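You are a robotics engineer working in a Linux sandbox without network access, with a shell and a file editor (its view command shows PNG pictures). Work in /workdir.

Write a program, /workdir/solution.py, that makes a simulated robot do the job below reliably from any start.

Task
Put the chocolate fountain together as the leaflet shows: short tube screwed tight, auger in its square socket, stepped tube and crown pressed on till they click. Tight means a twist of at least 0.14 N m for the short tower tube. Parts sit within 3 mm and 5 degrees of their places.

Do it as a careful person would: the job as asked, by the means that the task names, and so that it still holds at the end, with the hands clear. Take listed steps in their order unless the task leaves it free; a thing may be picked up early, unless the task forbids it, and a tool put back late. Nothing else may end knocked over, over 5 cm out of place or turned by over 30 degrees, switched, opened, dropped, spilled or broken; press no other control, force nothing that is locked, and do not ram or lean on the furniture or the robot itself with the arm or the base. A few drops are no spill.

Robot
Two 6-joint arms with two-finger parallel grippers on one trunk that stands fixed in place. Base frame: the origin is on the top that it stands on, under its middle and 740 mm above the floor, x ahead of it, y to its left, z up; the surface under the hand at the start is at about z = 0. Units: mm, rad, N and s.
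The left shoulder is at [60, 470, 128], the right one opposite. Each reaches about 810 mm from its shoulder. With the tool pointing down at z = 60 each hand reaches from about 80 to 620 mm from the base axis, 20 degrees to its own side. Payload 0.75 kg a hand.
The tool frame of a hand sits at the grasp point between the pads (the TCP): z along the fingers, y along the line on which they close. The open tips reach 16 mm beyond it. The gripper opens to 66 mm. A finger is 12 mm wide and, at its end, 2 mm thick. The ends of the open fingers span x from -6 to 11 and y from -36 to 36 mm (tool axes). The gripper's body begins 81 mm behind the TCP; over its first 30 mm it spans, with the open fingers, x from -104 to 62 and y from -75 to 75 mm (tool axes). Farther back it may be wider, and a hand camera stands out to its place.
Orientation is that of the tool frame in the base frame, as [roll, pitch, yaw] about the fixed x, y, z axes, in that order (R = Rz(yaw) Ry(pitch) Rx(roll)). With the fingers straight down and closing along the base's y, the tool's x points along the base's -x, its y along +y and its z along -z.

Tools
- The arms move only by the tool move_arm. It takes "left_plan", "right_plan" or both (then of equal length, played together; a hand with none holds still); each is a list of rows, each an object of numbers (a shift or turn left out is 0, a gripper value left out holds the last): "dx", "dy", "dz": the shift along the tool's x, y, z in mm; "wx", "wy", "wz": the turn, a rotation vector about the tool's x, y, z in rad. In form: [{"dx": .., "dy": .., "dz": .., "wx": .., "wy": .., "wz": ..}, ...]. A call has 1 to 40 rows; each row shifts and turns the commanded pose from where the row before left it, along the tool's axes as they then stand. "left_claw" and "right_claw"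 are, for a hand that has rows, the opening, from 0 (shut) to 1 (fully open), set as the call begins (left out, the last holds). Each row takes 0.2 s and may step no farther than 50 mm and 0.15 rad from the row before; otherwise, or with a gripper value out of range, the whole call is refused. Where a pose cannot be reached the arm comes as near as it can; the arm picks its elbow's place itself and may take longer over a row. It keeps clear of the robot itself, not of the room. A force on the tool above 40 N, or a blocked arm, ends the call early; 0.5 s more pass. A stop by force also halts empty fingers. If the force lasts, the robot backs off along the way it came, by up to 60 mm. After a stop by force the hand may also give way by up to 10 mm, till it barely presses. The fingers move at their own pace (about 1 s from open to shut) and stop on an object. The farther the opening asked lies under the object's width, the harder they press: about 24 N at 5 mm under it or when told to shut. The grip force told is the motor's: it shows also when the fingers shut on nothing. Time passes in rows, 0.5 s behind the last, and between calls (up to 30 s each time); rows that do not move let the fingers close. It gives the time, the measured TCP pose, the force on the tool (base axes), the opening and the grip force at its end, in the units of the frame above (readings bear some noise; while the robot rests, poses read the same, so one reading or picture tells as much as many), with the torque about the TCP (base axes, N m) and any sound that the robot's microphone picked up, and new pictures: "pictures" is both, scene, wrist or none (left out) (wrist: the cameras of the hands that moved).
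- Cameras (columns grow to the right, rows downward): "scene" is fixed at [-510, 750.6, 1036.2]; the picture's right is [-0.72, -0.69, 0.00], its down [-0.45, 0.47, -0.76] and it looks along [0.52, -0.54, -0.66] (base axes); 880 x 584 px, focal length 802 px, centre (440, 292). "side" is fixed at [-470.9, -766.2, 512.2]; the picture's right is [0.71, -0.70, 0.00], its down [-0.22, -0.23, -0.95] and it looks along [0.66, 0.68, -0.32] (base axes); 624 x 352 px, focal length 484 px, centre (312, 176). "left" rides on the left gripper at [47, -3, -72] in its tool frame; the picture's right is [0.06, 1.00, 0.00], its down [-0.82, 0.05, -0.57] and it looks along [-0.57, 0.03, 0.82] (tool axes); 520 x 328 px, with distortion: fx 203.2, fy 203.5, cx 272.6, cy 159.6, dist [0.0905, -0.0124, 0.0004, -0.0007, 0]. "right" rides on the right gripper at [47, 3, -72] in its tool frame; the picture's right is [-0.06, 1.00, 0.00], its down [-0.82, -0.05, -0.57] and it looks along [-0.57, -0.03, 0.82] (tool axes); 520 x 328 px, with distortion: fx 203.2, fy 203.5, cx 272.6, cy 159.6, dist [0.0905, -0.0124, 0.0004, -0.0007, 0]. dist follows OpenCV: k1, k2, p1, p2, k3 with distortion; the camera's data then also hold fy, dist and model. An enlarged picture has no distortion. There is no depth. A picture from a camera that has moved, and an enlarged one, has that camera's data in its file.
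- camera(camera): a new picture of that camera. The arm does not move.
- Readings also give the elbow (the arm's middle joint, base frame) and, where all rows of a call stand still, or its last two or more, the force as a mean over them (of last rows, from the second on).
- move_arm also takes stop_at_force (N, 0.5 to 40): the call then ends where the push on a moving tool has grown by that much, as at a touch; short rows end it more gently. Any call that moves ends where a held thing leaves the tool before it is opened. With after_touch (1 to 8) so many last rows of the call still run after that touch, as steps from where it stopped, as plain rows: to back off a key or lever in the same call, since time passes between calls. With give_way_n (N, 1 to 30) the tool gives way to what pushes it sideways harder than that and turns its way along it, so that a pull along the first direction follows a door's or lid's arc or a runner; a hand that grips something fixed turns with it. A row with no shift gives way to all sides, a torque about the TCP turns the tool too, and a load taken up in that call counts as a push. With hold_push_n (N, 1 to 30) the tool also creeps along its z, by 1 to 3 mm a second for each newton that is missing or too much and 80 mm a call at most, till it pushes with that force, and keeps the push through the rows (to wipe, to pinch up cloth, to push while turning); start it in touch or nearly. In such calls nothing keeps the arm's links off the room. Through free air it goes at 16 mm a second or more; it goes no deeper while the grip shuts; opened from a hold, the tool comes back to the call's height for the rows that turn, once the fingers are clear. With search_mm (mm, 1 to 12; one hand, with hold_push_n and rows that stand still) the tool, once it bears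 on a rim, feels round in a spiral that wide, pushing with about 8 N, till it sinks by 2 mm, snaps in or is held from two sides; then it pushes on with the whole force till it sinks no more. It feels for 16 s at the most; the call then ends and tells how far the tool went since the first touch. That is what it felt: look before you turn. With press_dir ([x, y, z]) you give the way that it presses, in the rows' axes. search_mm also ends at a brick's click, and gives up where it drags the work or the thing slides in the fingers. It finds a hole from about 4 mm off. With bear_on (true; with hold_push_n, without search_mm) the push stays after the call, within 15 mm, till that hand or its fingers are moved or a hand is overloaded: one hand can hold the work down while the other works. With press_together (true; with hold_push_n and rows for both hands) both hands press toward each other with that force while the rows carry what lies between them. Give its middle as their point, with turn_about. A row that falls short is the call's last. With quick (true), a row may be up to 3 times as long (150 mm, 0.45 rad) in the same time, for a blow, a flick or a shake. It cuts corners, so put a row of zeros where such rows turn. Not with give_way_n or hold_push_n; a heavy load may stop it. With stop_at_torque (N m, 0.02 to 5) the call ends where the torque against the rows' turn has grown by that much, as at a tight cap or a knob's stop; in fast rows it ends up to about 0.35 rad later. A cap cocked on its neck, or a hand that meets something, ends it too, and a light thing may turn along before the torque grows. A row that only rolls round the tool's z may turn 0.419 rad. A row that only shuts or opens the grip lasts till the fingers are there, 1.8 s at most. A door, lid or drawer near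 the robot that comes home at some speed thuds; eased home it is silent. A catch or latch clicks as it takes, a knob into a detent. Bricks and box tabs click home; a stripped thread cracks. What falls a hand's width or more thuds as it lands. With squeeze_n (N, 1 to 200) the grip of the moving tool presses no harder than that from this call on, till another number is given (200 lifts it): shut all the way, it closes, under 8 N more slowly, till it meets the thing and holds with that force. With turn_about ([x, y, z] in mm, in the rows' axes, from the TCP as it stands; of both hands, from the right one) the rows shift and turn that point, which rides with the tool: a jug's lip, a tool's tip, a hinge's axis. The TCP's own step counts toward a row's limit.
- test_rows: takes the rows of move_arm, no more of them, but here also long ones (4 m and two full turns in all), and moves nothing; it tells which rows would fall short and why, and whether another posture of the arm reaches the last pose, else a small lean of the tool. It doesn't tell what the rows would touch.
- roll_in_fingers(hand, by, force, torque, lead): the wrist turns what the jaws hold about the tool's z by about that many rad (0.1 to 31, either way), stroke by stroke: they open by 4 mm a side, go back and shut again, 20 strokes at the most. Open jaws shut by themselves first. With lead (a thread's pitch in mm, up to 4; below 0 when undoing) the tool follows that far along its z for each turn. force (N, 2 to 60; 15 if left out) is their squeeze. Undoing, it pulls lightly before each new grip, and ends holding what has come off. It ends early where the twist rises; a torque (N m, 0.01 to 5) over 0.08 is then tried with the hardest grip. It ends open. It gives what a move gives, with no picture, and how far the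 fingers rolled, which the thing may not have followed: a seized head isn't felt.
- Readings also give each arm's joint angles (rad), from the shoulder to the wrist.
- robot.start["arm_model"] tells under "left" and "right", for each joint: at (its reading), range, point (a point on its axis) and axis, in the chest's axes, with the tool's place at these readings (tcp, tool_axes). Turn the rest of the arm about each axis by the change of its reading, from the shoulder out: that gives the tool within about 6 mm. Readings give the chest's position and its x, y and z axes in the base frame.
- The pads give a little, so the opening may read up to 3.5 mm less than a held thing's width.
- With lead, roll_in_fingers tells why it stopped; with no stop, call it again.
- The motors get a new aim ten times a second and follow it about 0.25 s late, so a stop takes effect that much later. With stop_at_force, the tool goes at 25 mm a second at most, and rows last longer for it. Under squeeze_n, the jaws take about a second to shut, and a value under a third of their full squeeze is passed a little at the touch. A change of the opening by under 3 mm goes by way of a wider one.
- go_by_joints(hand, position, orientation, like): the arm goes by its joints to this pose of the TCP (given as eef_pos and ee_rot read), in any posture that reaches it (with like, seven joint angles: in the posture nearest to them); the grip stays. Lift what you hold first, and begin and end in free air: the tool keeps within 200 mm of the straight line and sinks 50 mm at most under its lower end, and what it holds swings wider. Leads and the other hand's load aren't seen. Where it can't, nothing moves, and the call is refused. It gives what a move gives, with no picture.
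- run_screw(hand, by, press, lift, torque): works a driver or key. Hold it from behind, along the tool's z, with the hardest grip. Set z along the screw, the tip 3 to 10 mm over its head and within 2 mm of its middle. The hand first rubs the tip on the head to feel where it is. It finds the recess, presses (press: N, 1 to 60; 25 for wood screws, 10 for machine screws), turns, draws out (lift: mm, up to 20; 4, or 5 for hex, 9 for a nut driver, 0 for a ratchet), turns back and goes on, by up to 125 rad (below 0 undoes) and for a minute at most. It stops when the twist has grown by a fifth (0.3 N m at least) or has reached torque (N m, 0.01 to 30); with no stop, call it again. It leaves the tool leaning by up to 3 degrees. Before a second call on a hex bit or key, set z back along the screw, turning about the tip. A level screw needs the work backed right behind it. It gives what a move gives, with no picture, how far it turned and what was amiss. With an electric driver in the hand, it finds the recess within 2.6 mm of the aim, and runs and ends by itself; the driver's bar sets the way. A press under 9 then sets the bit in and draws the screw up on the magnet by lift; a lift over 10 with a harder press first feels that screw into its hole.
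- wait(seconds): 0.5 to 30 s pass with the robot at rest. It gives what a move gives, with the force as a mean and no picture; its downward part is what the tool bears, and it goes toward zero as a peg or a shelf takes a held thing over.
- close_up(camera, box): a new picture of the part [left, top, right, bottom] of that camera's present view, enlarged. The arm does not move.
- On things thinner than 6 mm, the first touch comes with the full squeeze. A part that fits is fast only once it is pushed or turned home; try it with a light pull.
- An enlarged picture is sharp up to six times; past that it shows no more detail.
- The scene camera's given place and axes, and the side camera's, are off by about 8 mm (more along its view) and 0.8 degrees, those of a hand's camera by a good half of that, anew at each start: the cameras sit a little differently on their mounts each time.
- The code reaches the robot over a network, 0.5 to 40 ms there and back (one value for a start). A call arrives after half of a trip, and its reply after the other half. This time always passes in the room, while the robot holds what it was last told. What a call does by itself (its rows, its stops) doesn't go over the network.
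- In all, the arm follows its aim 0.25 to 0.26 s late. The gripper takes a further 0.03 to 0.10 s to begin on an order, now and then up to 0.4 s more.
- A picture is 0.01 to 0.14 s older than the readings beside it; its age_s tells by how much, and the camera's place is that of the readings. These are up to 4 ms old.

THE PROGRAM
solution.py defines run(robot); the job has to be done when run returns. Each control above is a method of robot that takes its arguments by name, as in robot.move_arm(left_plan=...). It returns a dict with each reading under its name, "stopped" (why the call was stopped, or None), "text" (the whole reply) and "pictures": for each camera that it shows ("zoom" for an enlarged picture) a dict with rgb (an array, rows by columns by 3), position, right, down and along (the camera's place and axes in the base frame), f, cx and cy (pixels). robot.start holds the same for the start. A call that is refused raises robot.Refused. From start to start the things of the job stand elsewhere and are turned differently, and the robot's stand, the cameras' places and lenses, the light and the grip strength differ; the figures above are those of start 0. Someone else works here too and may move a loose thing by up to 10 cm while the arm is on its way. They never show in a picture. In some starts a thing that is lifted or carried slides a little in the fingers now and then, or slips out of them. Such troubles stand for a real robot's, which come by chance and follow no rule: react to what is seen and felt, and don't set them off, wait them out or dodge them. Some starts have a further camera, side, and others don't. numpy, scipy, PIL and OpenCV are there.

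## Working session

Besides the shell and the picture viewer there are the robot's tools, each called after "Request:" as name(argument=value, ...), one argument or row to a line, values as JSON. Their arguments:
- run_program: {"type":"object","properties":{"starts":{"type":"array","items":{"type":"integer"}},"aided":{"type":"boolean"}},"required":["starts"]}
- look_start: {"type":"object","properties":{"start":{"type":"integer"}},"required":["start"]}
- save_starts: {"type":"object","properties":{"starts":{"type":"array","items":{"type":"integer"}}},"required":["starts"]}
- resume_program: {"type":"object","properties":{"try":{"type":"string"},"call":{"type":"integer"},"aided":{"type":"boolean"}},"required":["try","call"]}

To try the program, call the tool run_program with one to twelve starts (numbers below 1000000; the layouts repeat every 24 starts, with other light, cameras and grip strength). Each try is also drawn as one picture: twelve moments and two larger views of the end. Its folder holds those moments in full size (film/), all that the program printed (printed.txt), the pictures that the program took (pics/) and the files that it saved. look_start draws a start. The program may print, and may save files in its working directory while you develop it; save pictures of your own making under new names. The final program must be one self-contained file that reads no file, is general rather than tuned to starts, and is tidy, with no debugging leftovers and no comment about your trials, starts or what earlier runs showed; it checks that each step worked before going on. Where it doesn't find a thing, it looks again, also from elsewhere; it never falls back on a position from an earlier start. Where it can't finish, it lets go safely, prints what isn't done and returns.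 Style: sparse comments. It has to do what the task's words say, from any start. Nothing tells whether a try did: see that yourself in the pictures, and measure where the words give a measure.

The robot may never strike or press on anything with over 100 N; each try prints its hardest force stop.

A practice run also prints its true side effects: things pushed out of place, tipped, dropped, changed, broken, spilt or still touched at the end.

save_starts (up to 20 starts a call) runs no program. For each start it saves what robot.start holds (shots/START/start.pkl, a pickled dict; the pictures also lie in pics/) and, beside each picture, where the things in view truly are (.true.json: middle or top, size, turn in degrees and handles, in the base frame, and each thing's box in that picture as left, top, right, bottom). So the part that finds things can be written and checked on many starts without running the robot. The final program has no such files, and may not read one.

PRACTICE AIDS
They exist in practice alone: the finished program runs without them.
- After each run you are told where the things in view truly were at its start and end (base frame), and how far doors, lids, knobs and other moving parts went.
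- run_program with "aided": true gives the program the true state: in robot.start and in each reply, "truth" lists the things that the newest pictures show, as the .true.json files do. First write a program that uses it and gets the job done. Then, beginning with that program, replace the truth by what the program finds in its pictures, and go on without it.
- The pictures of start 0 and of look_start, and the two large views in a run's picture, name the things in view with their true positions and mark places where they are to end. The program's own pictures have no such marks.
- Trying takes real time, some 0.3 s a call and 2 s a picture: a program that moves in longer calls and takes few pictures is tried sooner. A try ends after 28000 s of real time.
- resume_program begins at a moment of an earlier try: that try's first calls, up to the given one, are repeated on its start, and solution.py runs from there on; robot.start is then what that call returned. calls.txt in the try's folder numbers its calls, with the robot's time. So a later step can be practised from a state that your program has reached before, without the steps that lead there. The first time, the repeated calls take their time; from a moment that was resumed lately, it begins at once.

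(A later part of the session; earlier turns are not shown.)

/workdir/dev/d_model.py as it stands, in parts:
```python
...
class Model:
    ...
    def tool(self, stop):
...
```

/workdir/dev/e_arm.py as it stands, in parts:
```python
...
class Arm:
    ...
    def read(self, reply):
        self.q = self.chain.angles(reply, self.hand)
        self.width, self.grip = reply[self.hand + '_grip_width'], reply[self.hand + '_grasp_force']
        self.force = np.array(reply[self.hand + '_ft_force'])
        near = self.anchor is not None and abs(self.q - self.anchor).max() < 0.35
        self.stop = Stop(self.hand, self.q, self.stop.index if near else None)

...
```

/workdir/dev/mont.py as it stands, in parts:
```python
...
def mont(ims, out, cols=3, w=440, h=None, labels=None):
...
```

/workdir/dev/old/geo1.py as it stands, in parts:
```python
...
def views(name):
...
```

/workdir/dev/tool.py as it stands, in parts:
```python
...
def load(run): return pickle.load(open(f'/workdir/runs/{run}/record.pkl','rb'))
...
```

Request:
run_program(
  starts=[1,3,6,7,8,9,11],
  aided=true,
)

```text
start 1: the program ran to its end; ended at 211 s after 181 calls; force stops 0; side effects: none; picture: runs/008_start1/film.png
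truly, at the start (base frame, mm): fountain auger middle [159.0, -334.0, 101.0], turned -114.0 degrees; large fountain tier middle [347.0, 222.0, 21.0], turned -44.0 degrees; middle fountain tier middle [519.0, -161.0, 19.0], turned 16.0 degrees; small fountain tier middle [304.0, -304.0, 17.0], turned 10.0 degrees; short tower tube middle [90.0, -203.0, 38.0], turned -126.0 degrees; stepped tower tube middle [147.0, 256.0, 56.0], turned 92.0 degrees; fountain crown middle [294.0, 397.0, 16.0], turned 128.0 degrees; fountain base middle [300.0, 0.0, 52.0], turned -90.0 degrees; auger stand middle [159.0, -334.0, 11.0], turned -114.0 degrees; fountain leaflet middle [585.0, 317.0, 133.0], turned -91.0 degrees
truly, at the end (base frame, mm): fountain auger middle [159.0, -334.0, 101.0], turned -114.0 degrees; large fountain tier middle [347.0, 222.0, 21.0], turned -44.0 degrees; middle fountain tier middle [519.0, -161.0, 19.0], turned 16.0 degrees; small fountain tier middle [304.0, -304.0, 17.0], turned 10.0 degrees; short tower tube middle [90.0, -203.0, 38.0], turned -126.0 degrees; stepped tower tube middle [147.0, 256.0, 56.0], turned 92.0 degrees; fountain crown middle [294.0, 397.0, 16.0], turned 128.0 degrees; fountain base middle [300.0, 0.0, 52.0], turned -90.0 degrees; fountain leaflet middle [585.0, 317.0, 133.0], turned -91.0 degrees
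] 0.13deg left [ 0.05  0.03 -0.24] chi 1.0
no view (200, 130)
no view (380, 170)
  t=81.7 right 12 rows -> [ 358.54 -400.7   320.11] err [ 2.92  0.3  -1.96] rot [ 0.79 -0.18  0.33] dq [ -7.2   4.    0.2  10.6 -11.3  -9.4] F [7.1 2.9 4.5] w 66.0 g 0.1 
no view (230, 330)
  t=83.7 right 6 rows -> [ 286.27 -469.75  362.12] err [-3.71  0.13  4.22] rot [ 0.23 -0.34 -0.11] dq [-2.9 -8.7 -8.9  4.1 11.6  0.9] F [5.3 2.3 7.3] w 66.0 g 0.1 
  t=87.9 right 17 rows -> [300.24  -0.46 301.05] err [ 0.24 -0.46 -8.95] rot [-1.02  0.17  0.21] dq [ 0.1  4.2 17.9 -2.6 -4.8 -5.1] F [ -4.9 -11.2  -6.9] w 66.0 g 0.0 
0 1.2/3 1.0/3 0.9/3 0.6/2 0.7/1 0.7/1 -> (array([-0.61,  0.69, -1.58]), np.float64(0.6493184343254719))
0 1.2/5 0.6/5 0.6/3 -> (array([ 0.36,  0.33, -0.15]), np.float64(0.42616625829367005))
0 1.0/3 0.9/3 0.7/2 0.2/1 -> (array([ 1.19, -0.37, -2.99]), np.float64(0.5828001430173486))
0 1.2/5 1.5/5 1.7/4 0.6/3 0.4/2 -> (array([-0.  ,  0.52, -1.09]), np.float64(0.5836241807965544))
0 1.1/3 0.8/3 0.7/1 0.8/1 0.9/1 1.5/1 -> (array([-1.07,  0.27, -0.87]), np.float64(0.1567805218382078))
0 1.2/2 0.6/2 0.6/2 0.5/1 -> (array([-0.56,  0.08, -1.68]), np.float64(0.24389175587572876))
0 1.1/6 0.7/5 0.8/3 1.0/2 0.4/3 -> (array([-0.65, -0.8 ,  0.7 ]), np.float64(0.07548323020642124))
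0 1.5/5 0.9/3 0.2/2 -> (array([ 0.33,  0.66, -1.61]), np.float64(0.7748448528902546))
0 0.8/5 0.6/4 1.0/5 2.3/3 0.8/2 0.4/2 -> (array([-0.09, -0.22, -2.59]), np.float64(0.4623703109595617))
0 0.7/5 1.4/4 0.4/3 -> (array([1.18, 0.5 , 0.38]), np.float64(0.2843559799858107))
mean [4.5  0.81]
1 1.6/3 1.0/3 1.5/2 1.3/3 1.0/3 2.1/1 -> (array([-0.03, -0.48, -0.02]), np.float64(0.531577002806084))
1 0.8/4 0.1/3 -> (array([0.06, 0.95, 0.53]), np.float64(0.38153292226184304))
1 0.8/6 0.5/6 -> (array([-0.46,  0.18,  2.09]), np.float64(0.28304323514923274))
1 0.7/2 1.2/1 0.6/1 -> (array([-0.09,  1.28, -2.13]), np.float64(0.33831486031306257))
1 1.7/2 1.4/2 0.7/2 0.7/2 0.3/3 -> (array([0.  , 1.29, 1.2 ]), np.float64(0.2667849493748791))
1 1.7/2 1.4/2 1.3/1 0.6/1 0.7/-1 1.8/-1 -> (array([-1.79,  0.71, -6.33]), np.float64(0.9451169519224626))
1 1.0/6 0.4/6 -> (array([-0.42,  0.24,  3.44]), np.float64(0.3508435630117038))
1 0.8/4 1.7/3 1.2/3 1.1/3 0.1/4 -> (array([ 0.78,  0.01, -0.64]), np.float64(0.2248446878391228))
1 1.0/3 0.5/2 -> (array([-1.  ,  1.04, -1.98]), np.float64(0.1665967916043769))
1 0.6/4 0.6/4 0.9/4 0.8/5 1.7/7 0.9/6 -> (array([-0.27,  1.1 ,  2.47]), np.float64(0.29805130050693684))
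mean [3.9  1.03]

start 3: the program ran to its end; ended at 195 s after 165 calls; force stops 0; side effects: none; picture: runs/008_start3/film.png
truly, at the start (base frame, mm): fountain auger middle [87.0, -116.0, 101.0], turned -75.0 degrees; large fountain tier middle [287.0, 288.0, 21.0], turned -105.0 degrees; middle fountain tier middle [478.0, -182.0, 19.0], turned 80.0 degrees; small fountain tier middle [207.0, -153.0, 17.0], turned 7.0 degrees; short tower tube middle [157.0, -295.0, 38.0], turned -137.0 degrees; stepped tower tube middle [100.0, 46.0, 56.0], turned -96.0 degrees; fountain crown middle [107.0, 172.0, 16.0], turned 89.0 degrees; auger stand middle [87.0, -116.0, 11.0], turned -75.0 degrees; fountain base middle [300.0, 50.0, 52.0], turned -90.0 degrees; fountain leaflet middle [573.0, 246.0, 133.0], turned -88.0 degrees
truly, at the end (base frame, mm): fountain auger middle [87.0, -116.0, 101.0], turned -75.0 degrees; large fountain tier middle [287.0, 288.0, 21.0], turned -105.0 degrees; middle fountain tier middle [478.0, -182.0, 19.0], turned 80.0 degrees; small fountain tier middle [207.0, -153.0, 17.0], turned 7.0 degrees; short tower tube middle [157.0, -295.0, 38.0], turned -137.0 degrees; stepped tower tube middle [100.0, 46.0, 56.0], turned -96.0 degrees; fountain crown middle [107.0, 172.0, 16.0], turned 89.0 degrees; fountain base middle [300.0, 50.0, 52.0], turned -90.0 degrees; fountain leaflet middle [573.0, 246.0, 133.0], turned -88.0 degrees; auger stand middle [87.0, -116.0, 11.0], turned -75.0 degrees
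 look 14 right base d=352 f=394 0.2s q=0.59 n=526 moved [-0.13 -0.38  0.19] 0.04deg left [-0.   -0.04  0.09] chi 0.1
no view (200, 130)
no view (380, 170)
  t=78.9 right 13 rows -> [ 361.35 -401.61  315.1 ] err [ 1.6  -1.61  1.53] rot [ 0.66  0.13 -0.06] dq [-12.    5.1 -12.2   9.7   5.8  -9. ] F [11.3  3.1  6.4] w 65.9 g 0.0 
no view (230, 330)
  t=80.7 right 5 rows -> [ 286.05 -469.81  359.98] err [-3.95  0.09  1.98] rot [ 0.05 -0.4   0.22] dq [ -1.5 -13.4   2.5   2.4   3.9  -4.5] F [4.3 1.4 6.7] w 65.9 g 0.1 
  t=84.5 left 15 rows -> [301.16  49.87 305.01] err [ 1.16 -0.13 -4.99] rot [1.21 0.29 0.04] dq [ 0.3 13.  -7.3 -5.9 15.2 -0.1] F [-4.4  8.2 -5.3] w 65.9 g 0.0 
0 0.7/3 1.3/2 2.2/1 1.1/0 0.4/0 -> (array([-0.03,  0.38, -4.33]), np.float64(0.28302862700077996))
0 1.1/4 0.8/4 0.3/4 -> (array([ 0.56, -0.38, -1.  ]), np.float64(0.6029139069365868))
0 1.1/4 0.3/3 -> (array([0.29, 0.03, 0.36]), np.float64(0.40582634760369646))
0 2.1/4 0.9/4 0.2/4 -> (array([-0.48,  0.77,  1.95]), np.float64(0.7900023544558208))
0 0.5/3 -> (array([ 0.07, -0.  , -0.42]), np.float64(0.1981354934333054))
0 0.8/2 0.5/1 -> (array([ 0.15,  0.66, -2.27]), np.float64(0.2776655249271377))
0 1.2/4 1.9/3 0.9/4 0.2/3 -> (array([-0.11,  0.36,  0.24]), np.float64(0.41638902978135384))
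0 1.6/2 1.2/1 0.2/1 -> (array([-0.19, -0.31, -3.17]), np.float64(0.25972079328779274))
0 2.3/3 1.0/3 0.2/3 -> (array([-0.94, -0.66,  1.24]), np.float64(0.34147639474693914))
0 1.4/2 1.1/1 0.5/-0 -> (array([-0.03, -0.15, -3.29]), np.float64(0.08365956235365529))
mean [2.9  0.51]
1 0.9/4 1.6/3 0.3/3 -> (array([ 0.02,  1.35, -1.05]), np.float64(0.2661770575843803))
1 1.9/3 1.3/2 0.4/3 -> (array([ 0.3 , -0.18,  0.3 ]), np.float64(0.32923350281647534))
1 0.8/3 0.8/3 1.0/1 0.8/2 0.8/3 1.0/3 -> (array([ 0.23, -0.23, -0.66]), np.float64(0.19801055915976856))
1 1.3/4 0.7/4 1.0/4 0.7/4 1.3/3 1.2/4 -> (array([1.22, 0.09, 1.83]), np.float64(0.3737460073273829))
1 2.1/3 0.4/2 -> (array([ 0.16, -0.59, -2.38]), np.float64(0.24008069707031585))
1 0.9/5 0.3/5 -> (array([0.16, 0.19, 1.97]), np.float64(0.06510254374149868))
1 1.6/4 0.7/4 0.7/4 0.7/4 0.8/4 0.3/4 -> (array([-0.13,  0.  ,  0.79]), np.float64(0.3194258544791685))
1 1.2/2 0.9/1 0.9/2 0.7/2 0.7/2 0.6/2 -> (array([-0.65,  0.55, -1.76]), np.float64(0.1983835547698326))
1 1.5/4 1.1/4 1.1/4 1.4/5 0.7/5 0.8/5 -> (array([ 0.91,  1.02, -0.35]), np.float64(0.626260624683037))
1 1.2/4 0.5/5 -> (array([ 0.02,  0.33, -0.65]), np.float64(0.1795901829738897))
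mean [4.2  0.68]

start 6: the program ran to its end; ended at 190 s after 154 calls; force stops 0; side effects: none; picture: runs/008_start6/film.png
truly, at the start (base frame, mm): fountain auger middle [284.0, -207.0, 101.0], turned -60.0 degrees; large fountain tier middle [335.0, 292.0, 21.0], turned -41.0 degrees; middle fountain tier middle [525.0, -141.0, 19.0], turned 3.0 degrees; small fountain tier middle [306.0, -420.0, 17.0], turned -34.0 degrees; short tower tube middle [130.0, 104.0, 38.0], turned 157.0 degrees; stepped tower tube middle [119.0, 19.0, 56.0], turned -153.0 degrees; fountain crown middle [41.0, 295.0, 16.0], turned -167.0 degrees; fountain base middle [300.0, 0.0, 52.0], turned -90.0 degrees; auger stand middle [284.0, -207.0, 11.0], turned -60.0 degrees; fountain leaflet middle [582.0, 286.0, 133.0], turned -90.0 degrees
truly, at the end (base frame, mm): fountain auger middle [284.0, -207.0, 101.0], turned -60.0 degrees; large fountain tier middle [335.0, 292.0, 21.0], turned -41.0 degrees; middle fountain tier middle [525.0, -141.0, 19.0], turned 3.0 degrees; small fountain tier middle [306.0, -420.0, 17.0], turned -34.0 degrees; short tower tube middle [130.0, 104.0, 38.0], turned 157.0 degrees; stepped tower tube middle [119.0, 19.0, 56.0], turned -153.0 degrees; fountain crown middle [41.0, 295.0, 16.0], turned -167.0 degrees; fountain base middle [300.0, 0.0, 52.0], turned -90.0 degrees; auger stand middle [284.0, -207.0, 11.0], turned -60.0 degrees; fountain leaflet middle [582.0, 286.0, 133.0], turned -90.0 degrees
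 dq [ 0.3  8.5  1.3 -0.7 -1.   4.6] F [ -5.8 -13.1  -7.1] w 66.0 g 0.0 
  look 14 right base d=350 f=394 0.1s q=0.75 n=529 moved [ 0.05 -0.25 -0.42] 0.10deg left [ 0.01  0.02 -0.21] chi 0.3
no view (200, 130)
no view (380, 170)
  t=81.1 right 11 rows -> [ 360.34 -399.71  317.27] err [1.43 0.28 0.43] rot [0.57 0.13 0.27] dq [-5.1  5.3 -8.5  8.5  2.4 -7.9] F [9.1 2.9 5.1] w 66.0 g 0.0 
no view (230, 330)
  t=83.0 right 5 rows -> [ 288.74 -469.41  361.85] err [-1.36  0.59  3.75] rot [ 0.17 -0.52  0.43] dq [-2.2 -4.5 -9.1  5.6  4.4 -7.5] F [4.8 1.7 7. ] w 66.0 g 0.1 
  t=87.2 right 17 rows -> [303.28   2.54 302.22] err [ 3.28  2.54 -7.78] rot [-1.07  0.45 -0.06] dq [ -3.4  23.3 -14.5   0.2  11.3  -2.8] F [-4.9 -9.6 -4.5] w 66.0 g 0.0 
0 2.4/1 1.7/1 0.8/0 1.2/0 1.5/0 0.9/-0 -> (array([-0.01, -0.74, -4.75]), np.float64(0.6864749967036198))
0 1.0/2 1.6/-1 0.5/-2 -> (array([-0.37, -0.74, -5.43]), np.float64(0.17184697320189443))
0 0.3/4 -> (array([ 0.13,  0.22, -0.31]), np.float64(0.08213099700749625))
0 1.1/2 0.9/1 1.0/1 0.4/0 -> (array([-0.16, -0.11, -2.29]), np.float64(0.3045118509886931))
0 0.6/6 0.9/6 0.7/6 0.4/5 -> (array([0.14, 0.6 , 0.52]), np.float64(0.3289623546263214))
0 1.4/4 0.6/4 -> (array([0.03, 0.  , 0.83]), np.float64(0.3270750125134231))
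0 1.3/0 0.5/-0 -> (array([ 0.48,  0.78, -4.12]), np.float64(0.28707070640653687))
0 1.3/4 0.5/4 -> (array([0.43, 0.17, 3.29]), np.float64(0.1818802229723074))
0 1.2/4 0.6/3 0.4/3 -> (array([ 0.1 ,  0.18, -1.04]), np.float64(0.27286814639357876))
0 0.6/5 0.6/4 -> (array([ 0.53,  0.38, -0.69]), np.float64(0.27695284234860484))
mean [2.9  0.49]
1 0.9/4 0.7/3 1.7/3 0.3/-0 -> (array([-0.28, -0.76, -3.68]), np.float64(0.7080501586201736))
1 1.0/7 1.0/7 1.0/6 1.0/5 0.2/6 -> (array([-0.05,  0.03,  0.2 ]), np.float64(0.2249551761123748))
1 0.3/1 -> (array([-0.31, -0.24, -2.8 ]), np.float64(0.10978487281139768))
1 0.8/6 0.8/6 0.8/6 1.1/6 0.6/6 -> (array([-0.1 ,  0.02, -0.83]), np.float64(0.35699481290290497))
1 1.4/2 0.2/1 -> (array([-0.1 , -0.6 ,  0.67]), np.float64(0.6672538095490613))
1 2.4/1 0.6/-0 -> (array([-0.25, -1.06, -4.59]), np.float64(0.5161234528024017))
1 1.1/5 0.5/5 -> (array([ 0.4 , -0.14,  2.01]), np.float64(0.29032534431171036))
1 2.4/2 0.5/2 -> (array([ 0.35,  0.15, -1.15]), np.float64(0.633347022636749))
1 1.2/3 0.3/2 -> (array([-0.15,  0.18,  0.31]), np.float64(0.3826897952505001))
1 0.6/-0 0.7/0 0.9/1 1.5/1 0.9/1 1.0/0 -> (array([-1.19, -0.21, -1.18]), np.float64(0.4028410475758488))
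mean [3.1  0.53]

start 7: the program ran to its end; ended at 181 s after 151 calls; force stops 0; side effects: none; picture: runs/008_start7/film.png
truly, at the start (base frame, mm): fountain auger middle [224.0, -252.0, 101.0], turned -123.0 degrees; large fountain tier middle [341.0, 395.0, 21.0], turned -105.0 degrees; middle fountain tier middle [453.0, -205.0, 19.0], turned 79.0 degrees; small fountain tier middle [421.0, -431.0, 17.0], turned 130.0 degrees; short tower tube middle [10.0, -113.0, 38.0], turned -60.0 degrees; stepped tower tube middle [483.0, -8.0, 56.0], turned -132.0 degrees; fountain crown middle [263.0, 246.0, 16.0], turned -91.0 degrees; auger stand middle [224.0, -252.0, 11.0], turned -123.0 degrees; fountain base middle [300.0, 0.0, 52.0], turned -90.0 degrees; fountain leaflet middle [595.0, 298.0, 133.0], turned -93.0 degrees
truly, at the end (base frame, mm): fountain auger middle [224.0, -252.0, 101.0], turned -123.0 degrees; large fountain tier middle [341.0, 395.0, 21.0], turned -105.0 degrees; middle fountain tier middle [453.0, -205.0, 19.0], turned 79.0 degrees; small fountain tier middle [421.0, -431.0, 17.0], turned 130.0 degrees; short tower tube middle [10.0, -113.0, 38.0], turned -60.0 degrees; stepped tower tube middle [483.0, -8.0, 56.0], turned -132.0 degrees; fountain crown middle [263.0, 246.0, 16.0], turned -91.0 degrees; fountain base middle [300.0, 0.0, 52.0], turned -90.0 degrees; auger stand middle [224.0, -252.0, 11.0], turned -123.0 degrees; fountain leaflet middle [595.0, 298.0, 133.0], turned -93.0 degrees
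  1.66 -2.15] rot [-0.32  0.38  0.05] dq [ 2.5  8.6 -5.8  3.1  5.   2.3] F [ -7.1 -11.7  -7.8] w 66.1 g 0.0 
  look 15 right base d=353 f=396 0.2s q=0.72 n=531 moved [ 0.27 -0.13 -0.12] 0.06deg left [-0.   -0.   -0.07] chi 0.1
no view (200, 130)
no view (380, 170)
  t=79.7 right 12 rows -> [ 358.79 -401.06  319.68] err [ 2.91  0.43 -1.92] rot [ 1.04 -0.16  0.19] dq [ -9.5   3.8   0.1  15.9 -11.6  -7.8] F [8.6 2.5 5.3] w 66.1 g 0.0 
no view (230, 330)
  t=81.6 right 6 rows -> [ 285.41 -470.75  361.74] err [-4.78 -0.78  3.74] rot [ 0.   -0.22 -0.15] dq [ -4.  -11.1  -6.    0.4  13.3  -1.1] F [4.8 2.1 8.1] w 66.1 g 0.1 
  t=85.8 right 17 rows -> [299.59   0.34 301.34] err [-0.41  0.34 -8.66] rot [-0.9   0.43 -0.05] dq [ 1.7  6.1 14.1 -2.1 -2.8  2.6] F [ -7.1 -12.2  -6.7] w 66.1 g 0.1 
0 2.8/3 2.3/2 1.3/3 0.9/3 1.4/1 1.1/2 -> (array([-0.9 ,  0.55, -3.02]), np.float64(0.4428565285567296))
0 0.6/4 -> (array([-0.11,  0.6 , -0.03]), np.float64(0.22263320099478137))
0 1.8/2 1.3/2 0.6/1 0.1/0 -> (array([ 0.18, -0.03, -3.48]), np.float64(0.3351665504608321))
0 0.6/4 0.3/3 -> (array([ 0.33, -0.37,  0.11]), np.float64(0.3289354941873893))
0 1.5/6 0.2/4 -> (array([ 0.34,  0.64, -0.62]), np.float64(0.1764275725677336))
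0 1.1/5 1.3/4 0.6/4 -> (array([ 0.51,  0.44, -0.78]), np.float64(0.34541237411204))
0 2.2/4 0.4/4 -> (array([ 0.55,  0.93, -0.02]), np.float64(0.653014602536102))
0 0.8/5 0.3/3 -> (array([ 0.73,  0.12, -0.52]), np.float64(0.19092787343526402))
0 0.2/6 -> (array([0.38, 0.33, 1.29]), np.float64(0.19021315635269634))
0 1.1/6 0.7/5 0.5/5 -> (array([-0.29, -0.68,  4.68]), np.float64(0.4145215679034183))
mean [2.6  0.68]
1 1.8/2 0.5/1 -> (array([-0.36,  0.1 , -3.08]), np.float64(0.35851745786868944))
1 0.7/5 0.4/4 -> (array([ 0.19, -0.23,  0.18]), np.float64(0.40444359052578005))
1 1.0/5 0.8/5 0.7/5 0.7/5 2.6/3 0.3/5 -> (array([0.48, 0.71, 3.99]), np.float64(0.3123481902298091))
1 0.3/4 -> (array([ 0.17, -0.58,  1.42]), np.float64(0.24752821390059576))
1 1.5/3 1.3/1 1.0/0 0.5/1 -> (array([-0.25, -0.37, -2.31]), np.float64(0.5455409470187303))
1 1.2/4 0.7/4 0.7/4 0.6/4 0.6/4 0.3/3 -> (array([-0.72, -1.26, -1.4 ]), np.float64(0.5980442174655712))
1 0.4/6 -> (array([0.2 , 0.27, 1.2 ]), np.float64(0.3071087729464983))
1 0.3/5 -> (array([0.36, 0.39, 2.59]), np.float64(0.2110020975544243))
1 2.2/2 0.9/2 0.5/2 -> (array([ 0.42,  0.4 , -2.19]), np.float64(0.5248014570755797))
1 0.8/4 0.5/3 -> (array([-0.15, -0.51,  0.12]), np.float64(0.5154705246536809))
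mean [2.8 0.6]

start 8: the program ran to its end; ended at 182 s after 145 calls; force stops 0; side effects: none; picture: runs/008_start8/film.png
truly, at the start (base frame, mm): fountain auger middle [198.0, -263.0, 101.0], turned -86.0 degrees; large fountain tier middle [348.0, 347.0, 21.0], turned -153.0 degrees; middle fountain tier middle [390.0, -210.0, 19.0], turned 36.0 degrees; small fountain tier middle [260.0, -435.0, 17.0], turned -57.0 degrees; short tower tube middle [167.0, -152.0, 38.0], turned -178.0 degrees; stepped tower tube middle [210.0, 529.0, 56.0], turned -34.0 degrees; fountain crown middle [178.0, 305.0, 16.0], turned -30.0 degrees; fountain base middle [300.0, 50.0, 52.0], turned -90.0 degrees; auger stand middle [198.0, -263.0, 11.0], turned -86.0 degrees; fountain leaflet middle [596.0, 303.0, 133.0], turned -89.0 degrees
truly, at the end (base frame, mm): fountain auger middle [198.0, -263.0, 101.0], turned -86.0 degrees; large fountain tier middle [348.0, 347.0, 21.0], turned -153.0 degrees; middle fountain tier middle [390.0, -210.0, 19.0], turned 36.0 degrees; small fountain tier middle [260.0, -435.0, 17.0], turned -57.0 degrees; short tower tube middle [167.0, -152.0, 38.0], turned -178.0 degrees; stepped tower tube middle [210.0, 529.0, 56.0], turned -34.0 degrees; fountain crown middle [178.0, 305.0, 16.0], turned -30.0 degrees; fountain base middle [300.0, 50.0, 52.0], turned -90.0 degrees; auger stand middle [198.0, -263.0, 11.0], turned -86.0 degrees; fountain leaflet middle [596.0, 303.0, 133.0], turned -89.0 degrees
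t [-0.36  0.25 -0.51] dq [ -1.7  16.2 -20.9   0.5  12.    7.9] F [ -7.5 -15.2  -8.7] w 65.9 g 0.2 
  look 14 right base d=352 f=392 0.3s q=0.72 n=527 moved [0.19 0.16 0.29] 0.08deg left [ 0.04 -0.04  0.12] chi 0.3
no view (200, 130)
no view (380, 170)
  t=80.5 right 13 rows -> [ 363.15 -403.18  313.19] err [ 2.69 -1.51 -2.06] rot [ 0.76 -0.07  0.19] dq [-12.    3.4   1.8   9.9  -9.9 -12.4] F [10.5  1.9  6.7] w 65.9 g 0.0 
no view (230, 330)
  t=82.4 right 5 rows -> [ 286.92 -471.26  359.48] err [-3.27 -1.29  1.38] rot [ 0.43 -0.42  0.13] dq [-17.3 -12.2   4.4  13.3   0.9 -14.4] F [5.3 1.  7.2] w 65.9 g 0.1 
  t=86.2 left 15 rows -> [298.63  48.53 301.9 ] err [-1.37 -1.47 -8.1 ] rot [ 1.19  0.22 -0.83] dq [  3.8  10.4   6.6   0.3   2.9 -12.9] F [-4.5  8.8 -4.8] w 65.9 g 0.1 
0 0.6/4 -> (array([ 0.62, -0.07,  0.23]), np.float64(0.2696089420823227))
0 0.8/4 1.2/4 1.2/4 1.1/3 1.7/4 0.4/2 -> (array([-1.01,  0.48, -0.34]), np.float64(0.2667292246542936))
0 0.9/4 0.7/3 0.7/2 1.1/2 0.1/1 -> (array([ 0.1 ,  0.05, -2.45]), np.float64(0.3316912830352278))
0 0.5/4 -> (array([0.58, 0.56, 0.77]), np.float64(0.10467199278039264))
0 0.6/4 -> (array([ 0.53, -0.04,  0.33]), np.float64(0.1777219820941815))
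0 1.3/4 0.9/3 0.2/3 -> (array([-0.03, -0.3 , -0.39]), np.float64(0.6219379072062035))
0 1.3/3 0.7/2 0.4/3 -> (array([-0.26,  0.11, -1.06]), np.float64(0.1699876716007612))
0 0.7/3 0.4/3 -> (array([-0.15,  0.1 , -0.74]), np.float64(0.16067594361893167))
0 0.3/4 -> (array([ 0.74, -0.43,  0.8 ]), np.float64(0.19902357453392872))
0 0.9/2 0.9/2 0.6/2 0.2/1 -> (array([-0.3 , -0.65, -1.26]), np.float64(0.5786276499240166))
mean [2.7  0.55]
1 0.8/5 0.8/5 0.4/6 -> (array([ 0.15, -0.08,  1.92]), np.float64(0.46009892094546145))
1 1.3/4 1.1/3 2.1/3 0.6/3 -> (array([0.77, 0.53, 1.59]), np.float64(0.17799734227010341))
1 0.6/3 -> (array([-0.52, -0.72, -2.37]), np.float64(0.21836760020730672))
1 0.1/4 -> (array([-0.04, -0.98,  0.2 ]), np.float64(0.45782221453129696))
1 1.5/3 1.5/3 1.9/2 1.2/3 0.8/4 0.7/5 -> (array([ 0.9 , -0.56, -0.02]), np.float64(0.40411899597932477))
1 0.6/5 0.3/5 -> (array([-0.46, -0.02, -0.19]), np.float64(0.18098456855704295))
1 0.3/3 -> (array([ 0.14, -1.06, -0.88]), np.float64(0.2778643715519099))
1 0.5/4 -> (array([-0.55,  0.04, -0.52]), np.float64(0.16544283366471516))
1 0.7/5 1.4/3 1.1/4 0.2/4 -> (array([ 0.8 , -0.78,  1.78]), np.float64(0.34367204096665))
1 0.9/3 0.8/3 0.6/3 -> (array([-0.39, -0.37, -0.88]), np.float64(0.04054801807981118))
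mean [2.6  0.78]

start 9: the program ran to its end; ended at 189 s after 158 calls; force stops 0; side effects: none; picture: runs/008_start9/film.png
truly, at the start (base frame, mm): fountain auger middle [135.0, -332.0, 101.0], turned -111.0 degrees; large fountain tier middle [315.0, 212.0, 21.0], turned 80.0 degrees; middle fountain tier middle [458.0, -283.0, 19.0], turned -86.0 degrees; small fountain tier middle [297.0, -368.0, 17.0], turned 71.0 degrees; short tower tube middle [272.0, -257.0, 38.0], turned 174.0 degrees; stepped tower tube middle [159.0, 159.0, 56.0], turned -27.0 degrees; fountain crown middle [197.0, 358.0, 16.0], turned -79.0 degrees; auger stand middle [135.0, -332.0, 11.0], turned -111.0 degrees; fountain base middle [300.0, -50.0, 52.0], turned -90.0 degrees; fountain leaflet middle [557.0, 174.0, 133.0], turned -102.0 degrees
truly, at the end (base frame, mm): fountain auger middle [135.0, -332.0, 101.0], turned -111.0 degrees; large fountain tier middle [315.0, 212.0, 21.0], turned 80.0 degrees; middle fountain tier middle [458.0, -283.0, 19.0], turned -86.0 degrees; small fountain tier middle [297.0, -368.0, 17.0], turned 71.0 degrees; short tower tube middle [272.0, -257.0, 38.0], turned 174.0 degrees; stepped tower tube middle [159.0, 159.0, 56.0], turned -27.0 degrees; fountain crown middle [197.0, 358.0, 16.0], turned -79.0 degrees; fountain base middle [300.0, -50.0, 52.0], turned -90.0 degrees; fountain leaflet middle [557.0, 174.0, 133.0], turned -102.0 degrees; auger stand middle [135.0, -332.0, 11.0], turned -111.0 degrees
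w 66.0 g 0.0 
  look 13 right base d=351 f=394 0.2s q=0.64 n=553 moved [ 0.47 -0.16 -0.31] 0.17deg left [ 0.06  0.01 -0.17] chi 0.7
no view (200, 130)
no view (380, 170)
  t=76.2 right 10 rows -> [ 362.86 -399.56  322.79] err [ 2.69 -0.77 -2.23] rot [0.8  0.2  0.17] dq [-11.5   5.9  -0.1  12.3  -6.8 -10.9] F [-0.3  0.6 -5.3] w 66.0 g 0.0 
no view (230, 330)
  t=77.9 right 5 rows -> [ 287.02 -470.98  360.34] err [-3.27 -1.    2.24] rot [ 0.1  -0.53  0.13] dq [ -9.  -12.3   1.2   5.2   2.   -9.4] F [5.4 2.4 6.9] w 66.0 g 0.1 
  t=81.7 right 15 rows -> [301.49 -49.36 304.2 ] err [ 1.49  0.64 -5.8 ] rot [-0.85  0.5   0.01] dq [-3.  12.3 -2.2  2.5  7.1 -3.5] F [-5.1 -9.6 -5.8] w 66.0 g 0.2 
0 0.6/4 0.6/4 -> (array([ 0.28, -0.02, -0.12]), np.float64(0.266244421389671))
0 0.8/4 0.5/4 -> (array([-0.73, -0.08,  0.22]), np.float64(0.37116841962664165))
0 1.1/4 1.7/3 0.6/3 -> (array([ 0.33,  1.04, -0.94]), np.float64(0.5280105621418208))
0 0.9/4 0.7/5 0.5/4 -> (array([-0.56, -0.13, -0.23]), np.float64(0.218177238740819))
0 0.8/4 0.7/3 0.6/3 -> (array([ 1.61, -0.34, -0.26]), np.float64(0.48628815504063144))
0 1.1/5 1.3/4 0.1/2 -> (array([-0.03, -0.53,  0.68]), np.float64(0.2999503325282504))
0 1.3/5 0.8/5 0.7/5 0.5/4 -> (array([-0.03,  0.08, -0.44]), np.float64(0.4146870741594374))
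0 1.1/4 0.7/3 0.6/2 0.5/2 -> (array([-0.45, -0.29, -1.21]), np.float64(0.4127068836227555))
0 0.7/4 0.7/4 0.3/3 -> (array([ 0.27,  0.32, -0.45]), np.float64(0.47530415054073405))
0 1.2/4 0.7/5 0.3/5 -> (array([-0.41,  0.22,  3.01]), np.float64(0.6886425877125089))
mean [3.   0.64]
1 1.0/3 0.6/3 -> (array([-0.52,  0.33, -1.13]), np.float64(0.40549441366243855))
1 0.2/5 -> (array([ 0.35,  0.4 , -0.19]), np.float64(0.3189330340585538))
1 1.1/4 1.1/4 1.0/3 0.6/3 -> (array([-0.75,  0.82,  0.09]), np.float64(0.25801649876412813))
1 0.8/3 0.4/3 -> (array([-0.14, -0.86, -0.82]), np.float64(0.2645712128303965))
1 0.9/5 1.1/5 1.1/5 0.3/5 -> (array([-0.01,  0.63,  1.88]), np.float64(0.26129450984145064))
1 0.7/4 1.3/5 1.4/4 1.6/5 0.7/4 0.7/4 -> (array([ 0.2 ,  0.18, -0.89]), np.float64(0.31287377202181127))
1 0.8/5 0.6/5 -> (array([ 0.55, -0.4 , -0.07]), np.float64(0.19685393471072735))
1 1.0/5 0.7/4 0.7/4 1.7/4 0.9/5 1.3/5 -> (array([ 0.87, -1.05,  0.18]), np.float64(0.43029045793289983))
1 1.3/4 0.7/4 0.7/4 0.8/4 1.2/3 0.6/4 -> (array([ 0.8 , -0.21,  1.26]), np.float64(0.21930917515697226))
1 2.1/2 1.7/1 0.7/2 0.6/2 -> (array([ 0.18,  0.18, -1.39]), np.float64(0.09118402888476088))
mean [3.7  0.71]

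start 11: the program ran to its end; ended at 201 s after 168 calls; force stops 0; side effects: none; picture: runs/008_start11/film.png
truly, at the start (base frame, mm): fountain auger middle [230.0, -256.0, 101.0], turned -90.0 degrees; large fountain tier middle [316.0, 206.0, 21.0], turned 167.0 degrees; middle fountain tier middle [472.0, -218.0, 19.0], turned -97.0 degrees; small fountain tier middle [518.0, -398.0, 17.0], turned 89.0 degrees; short tower tube middle [462.0, -14.0, 38.0], turned -144.0 degrees; stepped tower tube middle [248.0, 410.0, 56.0], turned 171.0 degrees; fountain crown middle [139.0, 176.0, 16.0], turned 20.0 degrees; fountain leaflet middle [585.0, 339.0, 133.0], turned -93.0 degrees; auger stand middle [230.0, -256.0, 11.0], turned -90.0 degrees; fountain base middle [300.0, 0.0, 52.0], turned -90.0 degrees
truly, at the end (base frame, mm): fountain auger middle [230.0, -256.0, 101.0], turned -90.0 degrees; large fountain tier middle [316.0, 206.0, 21.0], turned 167.0 degrees; middle fountain tier middle [472.0, -218.0, 19.0], turned -97.0 degrees; small fountain tier middle [518.0, -398.0, 17.0], turned 89.0 degrees; short tower tube middle [462.0, -14.0, 38.0], turned -144.0 degrees; stepped tower tube middle [248.0, 410.0, 56.0], turned 171.0 degrees; fountain crown middle [139.0, 176.0, 16.0], turned 20.0 degrees; fountain base middle [300.0, 0.0, 52.0], turned -90.0 degrees; auger stand middle [230.0, -256.0, 11.0], turned -90.0 degrees; fountain leaflet middle [585.0, 339.0, 133.0], turned -93.0 degrees
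  look 15 right base d=353 f=392 0.2s q=0.70 n=532 moved [ 0.21 -0.19 -0.31] 0.13deg left [ 0.04  0.   -0.18] chi 0.4
no view (200, 130)
no view (380, 170)
  t=81.8 right 11 rows -> [ 358.6  -401.49  315.41] err [-1.51 -0.93 -1.71] rot [0.78 0.3  0.18] dq [-8.9 -6.7 14.  13.  -6.  -8.5] F [4.6 1.8 1.7] w 66.0 g 0.0 
no view (230, 330)
  t=83.6 right 5 rows -> [ 288.83 -469.93  359.14] err [-1.17 -0.03  1.14] rot [ 0.36 -0.33 -0.23] dq [-6.  -5.5  0.4  6.8 -0.6  1. ] F [5.  2.8 7.2] w 66.0 g 0.0 
  t=87.8 right 17 rows -> [302.87  -0.97 302.49] err [ 2.87 -0.97 -7.51] rot [-1.25  0.21 -0.28] dq [-3.3 11.2  1.7 -6.8  8.3  0.2] F [ -3.8 -12.   -5.6] w 66.0 g 0.1 
0 1.4/2 1.8/1 1.5/0 1.6/-1 0.8/-1 0.6/0 -> (array([ 0.85,  0.62, -2.18]), np.float64(0.6932417946501046))
0 1.1/2 0.7/0 0.5/-2 -> (array([-0.2 ,  0.11, -3.04]), np.float64(0.5945029284089339))
0 1.5/3 1.2/3 0.8/2 0.6/1 -> (array([-0.36, -0.81, -3.46]), np.float64(0.2478360589864185))
0 0.7/2 1.1/1 1.3/1 1.3/1 0.7/0 0.4/-1 -> (array([ 0.69,  0.64, -3.95]), np.float64(0.36120501339221256))
0 1.5/7 1.4/7 1.3/7 1.3/6 0.8/6 0.8/0 -> (array([ 0.34, -1.6 , -4.03]), np.float64(0.5757414524653869))
0 1.8/6 1.3/6 0.4/7 -> (array([ 0.58, -0.17,  6.28]), np.float64(0.582876605478072))
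0 2.2/1 2.4/0 1.0/-1 0.6/-1 -> (array([-0.69, -0.61, -5.27]), np.float64(0.40910516394030294))
0 0.5/5 -> (array([-0.32, -0.47,  0.57]), np.float64(0.23010235975954116))
0 1.5/4 1.1/4 0.9/4 0.3/3 -> (array([-0.47, -0.31, -2.37]), np.float64(0.44320622779129976))
0 1.6/4 1.4/4 1.3/4 0.6/4 0.7/4 0.3/1 -> (array([-0.5 , -0.16, -0.94]), np.float64(0.4361273804969875))
mean [4.3  0.79]
1 2.9/4 1.3/3 0.4/3 -> (array([-0.17, -0.07, -1.57]), np.float64(0.729039817427716))
1 0.7/3 0.4/1 -> (array([ 0.55, -0.09, -1.97]), np.float64(0.46803404270348753))
1 0.7/2 0.5/2 -> (array([ 0.4 , -0.11, -1.02]), np.float64(0.3086027462284292))
1 1.0/5 0.5/5 -> (array([-0.6 ,  0.22,  1.27]), np.float64(0.40000059023317447))
1 0.7/2 0.5/3 -> (array([-0.5 ,  0.07, -2.15]), np.float64(0.4835057154517009))
1 0.9/3 0.8/3 0.6/3 0.6/3 0.6/3 -> (array([-0.04,  0.51,  1.68]), np.float64(0.20594165682265825))
1 0.2/4 -> (array([-0.  ,  0.59, -1.08]), np.float64(0.11054014283184994))
1 2.7/4 0.9/4 1.4/5 0.8/4 0.8/4 1.3/5 -> (array([-1.23,  0.62, -0.39]), np.float64(0.44361606666210524))
1 1.9/4 0.1/4 -> (array([0.13, 0.18, 1.42]), np.float64(0.2388663583501149))
1 1.5/4 0.7/4 0.3/4 -> (array([ 0.29, -0.44, -0.29]), np.float64(0.21157139419124854))
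mean [2.8  0.55]
```

```bash
cd /workdir; cat > /tmp/v1.py <<'E'
exec(open('/workdir/dev/tool.py').read())
d=pickle.load(open('/workdir/runs/008_start7/views.pkl','rb'))
V=d['views']; print([(v['camera'],v['tag']) for v in V])
mont([v['data']['rgb'][...,::-1] for v in V],'/tmp/m.png',5,380,240,[f"{i} {v['camera']} {v['tag']}" for i,v in enumerate(V)])
E
python3 /tmp/v1.py
```

```text
[('scene', 'fixed'), ('side', 'fixed'), ('left', 'cal'), ('left', 'cal'), ('left', 'cal'), ('left', 'cal'), ('left', 'cal'), ('left', 'cal'), ('left', 'cal'), ('left', 'survey'), ('right', 'cal'), ('right', 'cal'), ('right', 'cal'), ('right', 'cal'), ('right', 'cal'), ('right', 'cal'), ('right', 'cal'), ('right', 'survey')]
```

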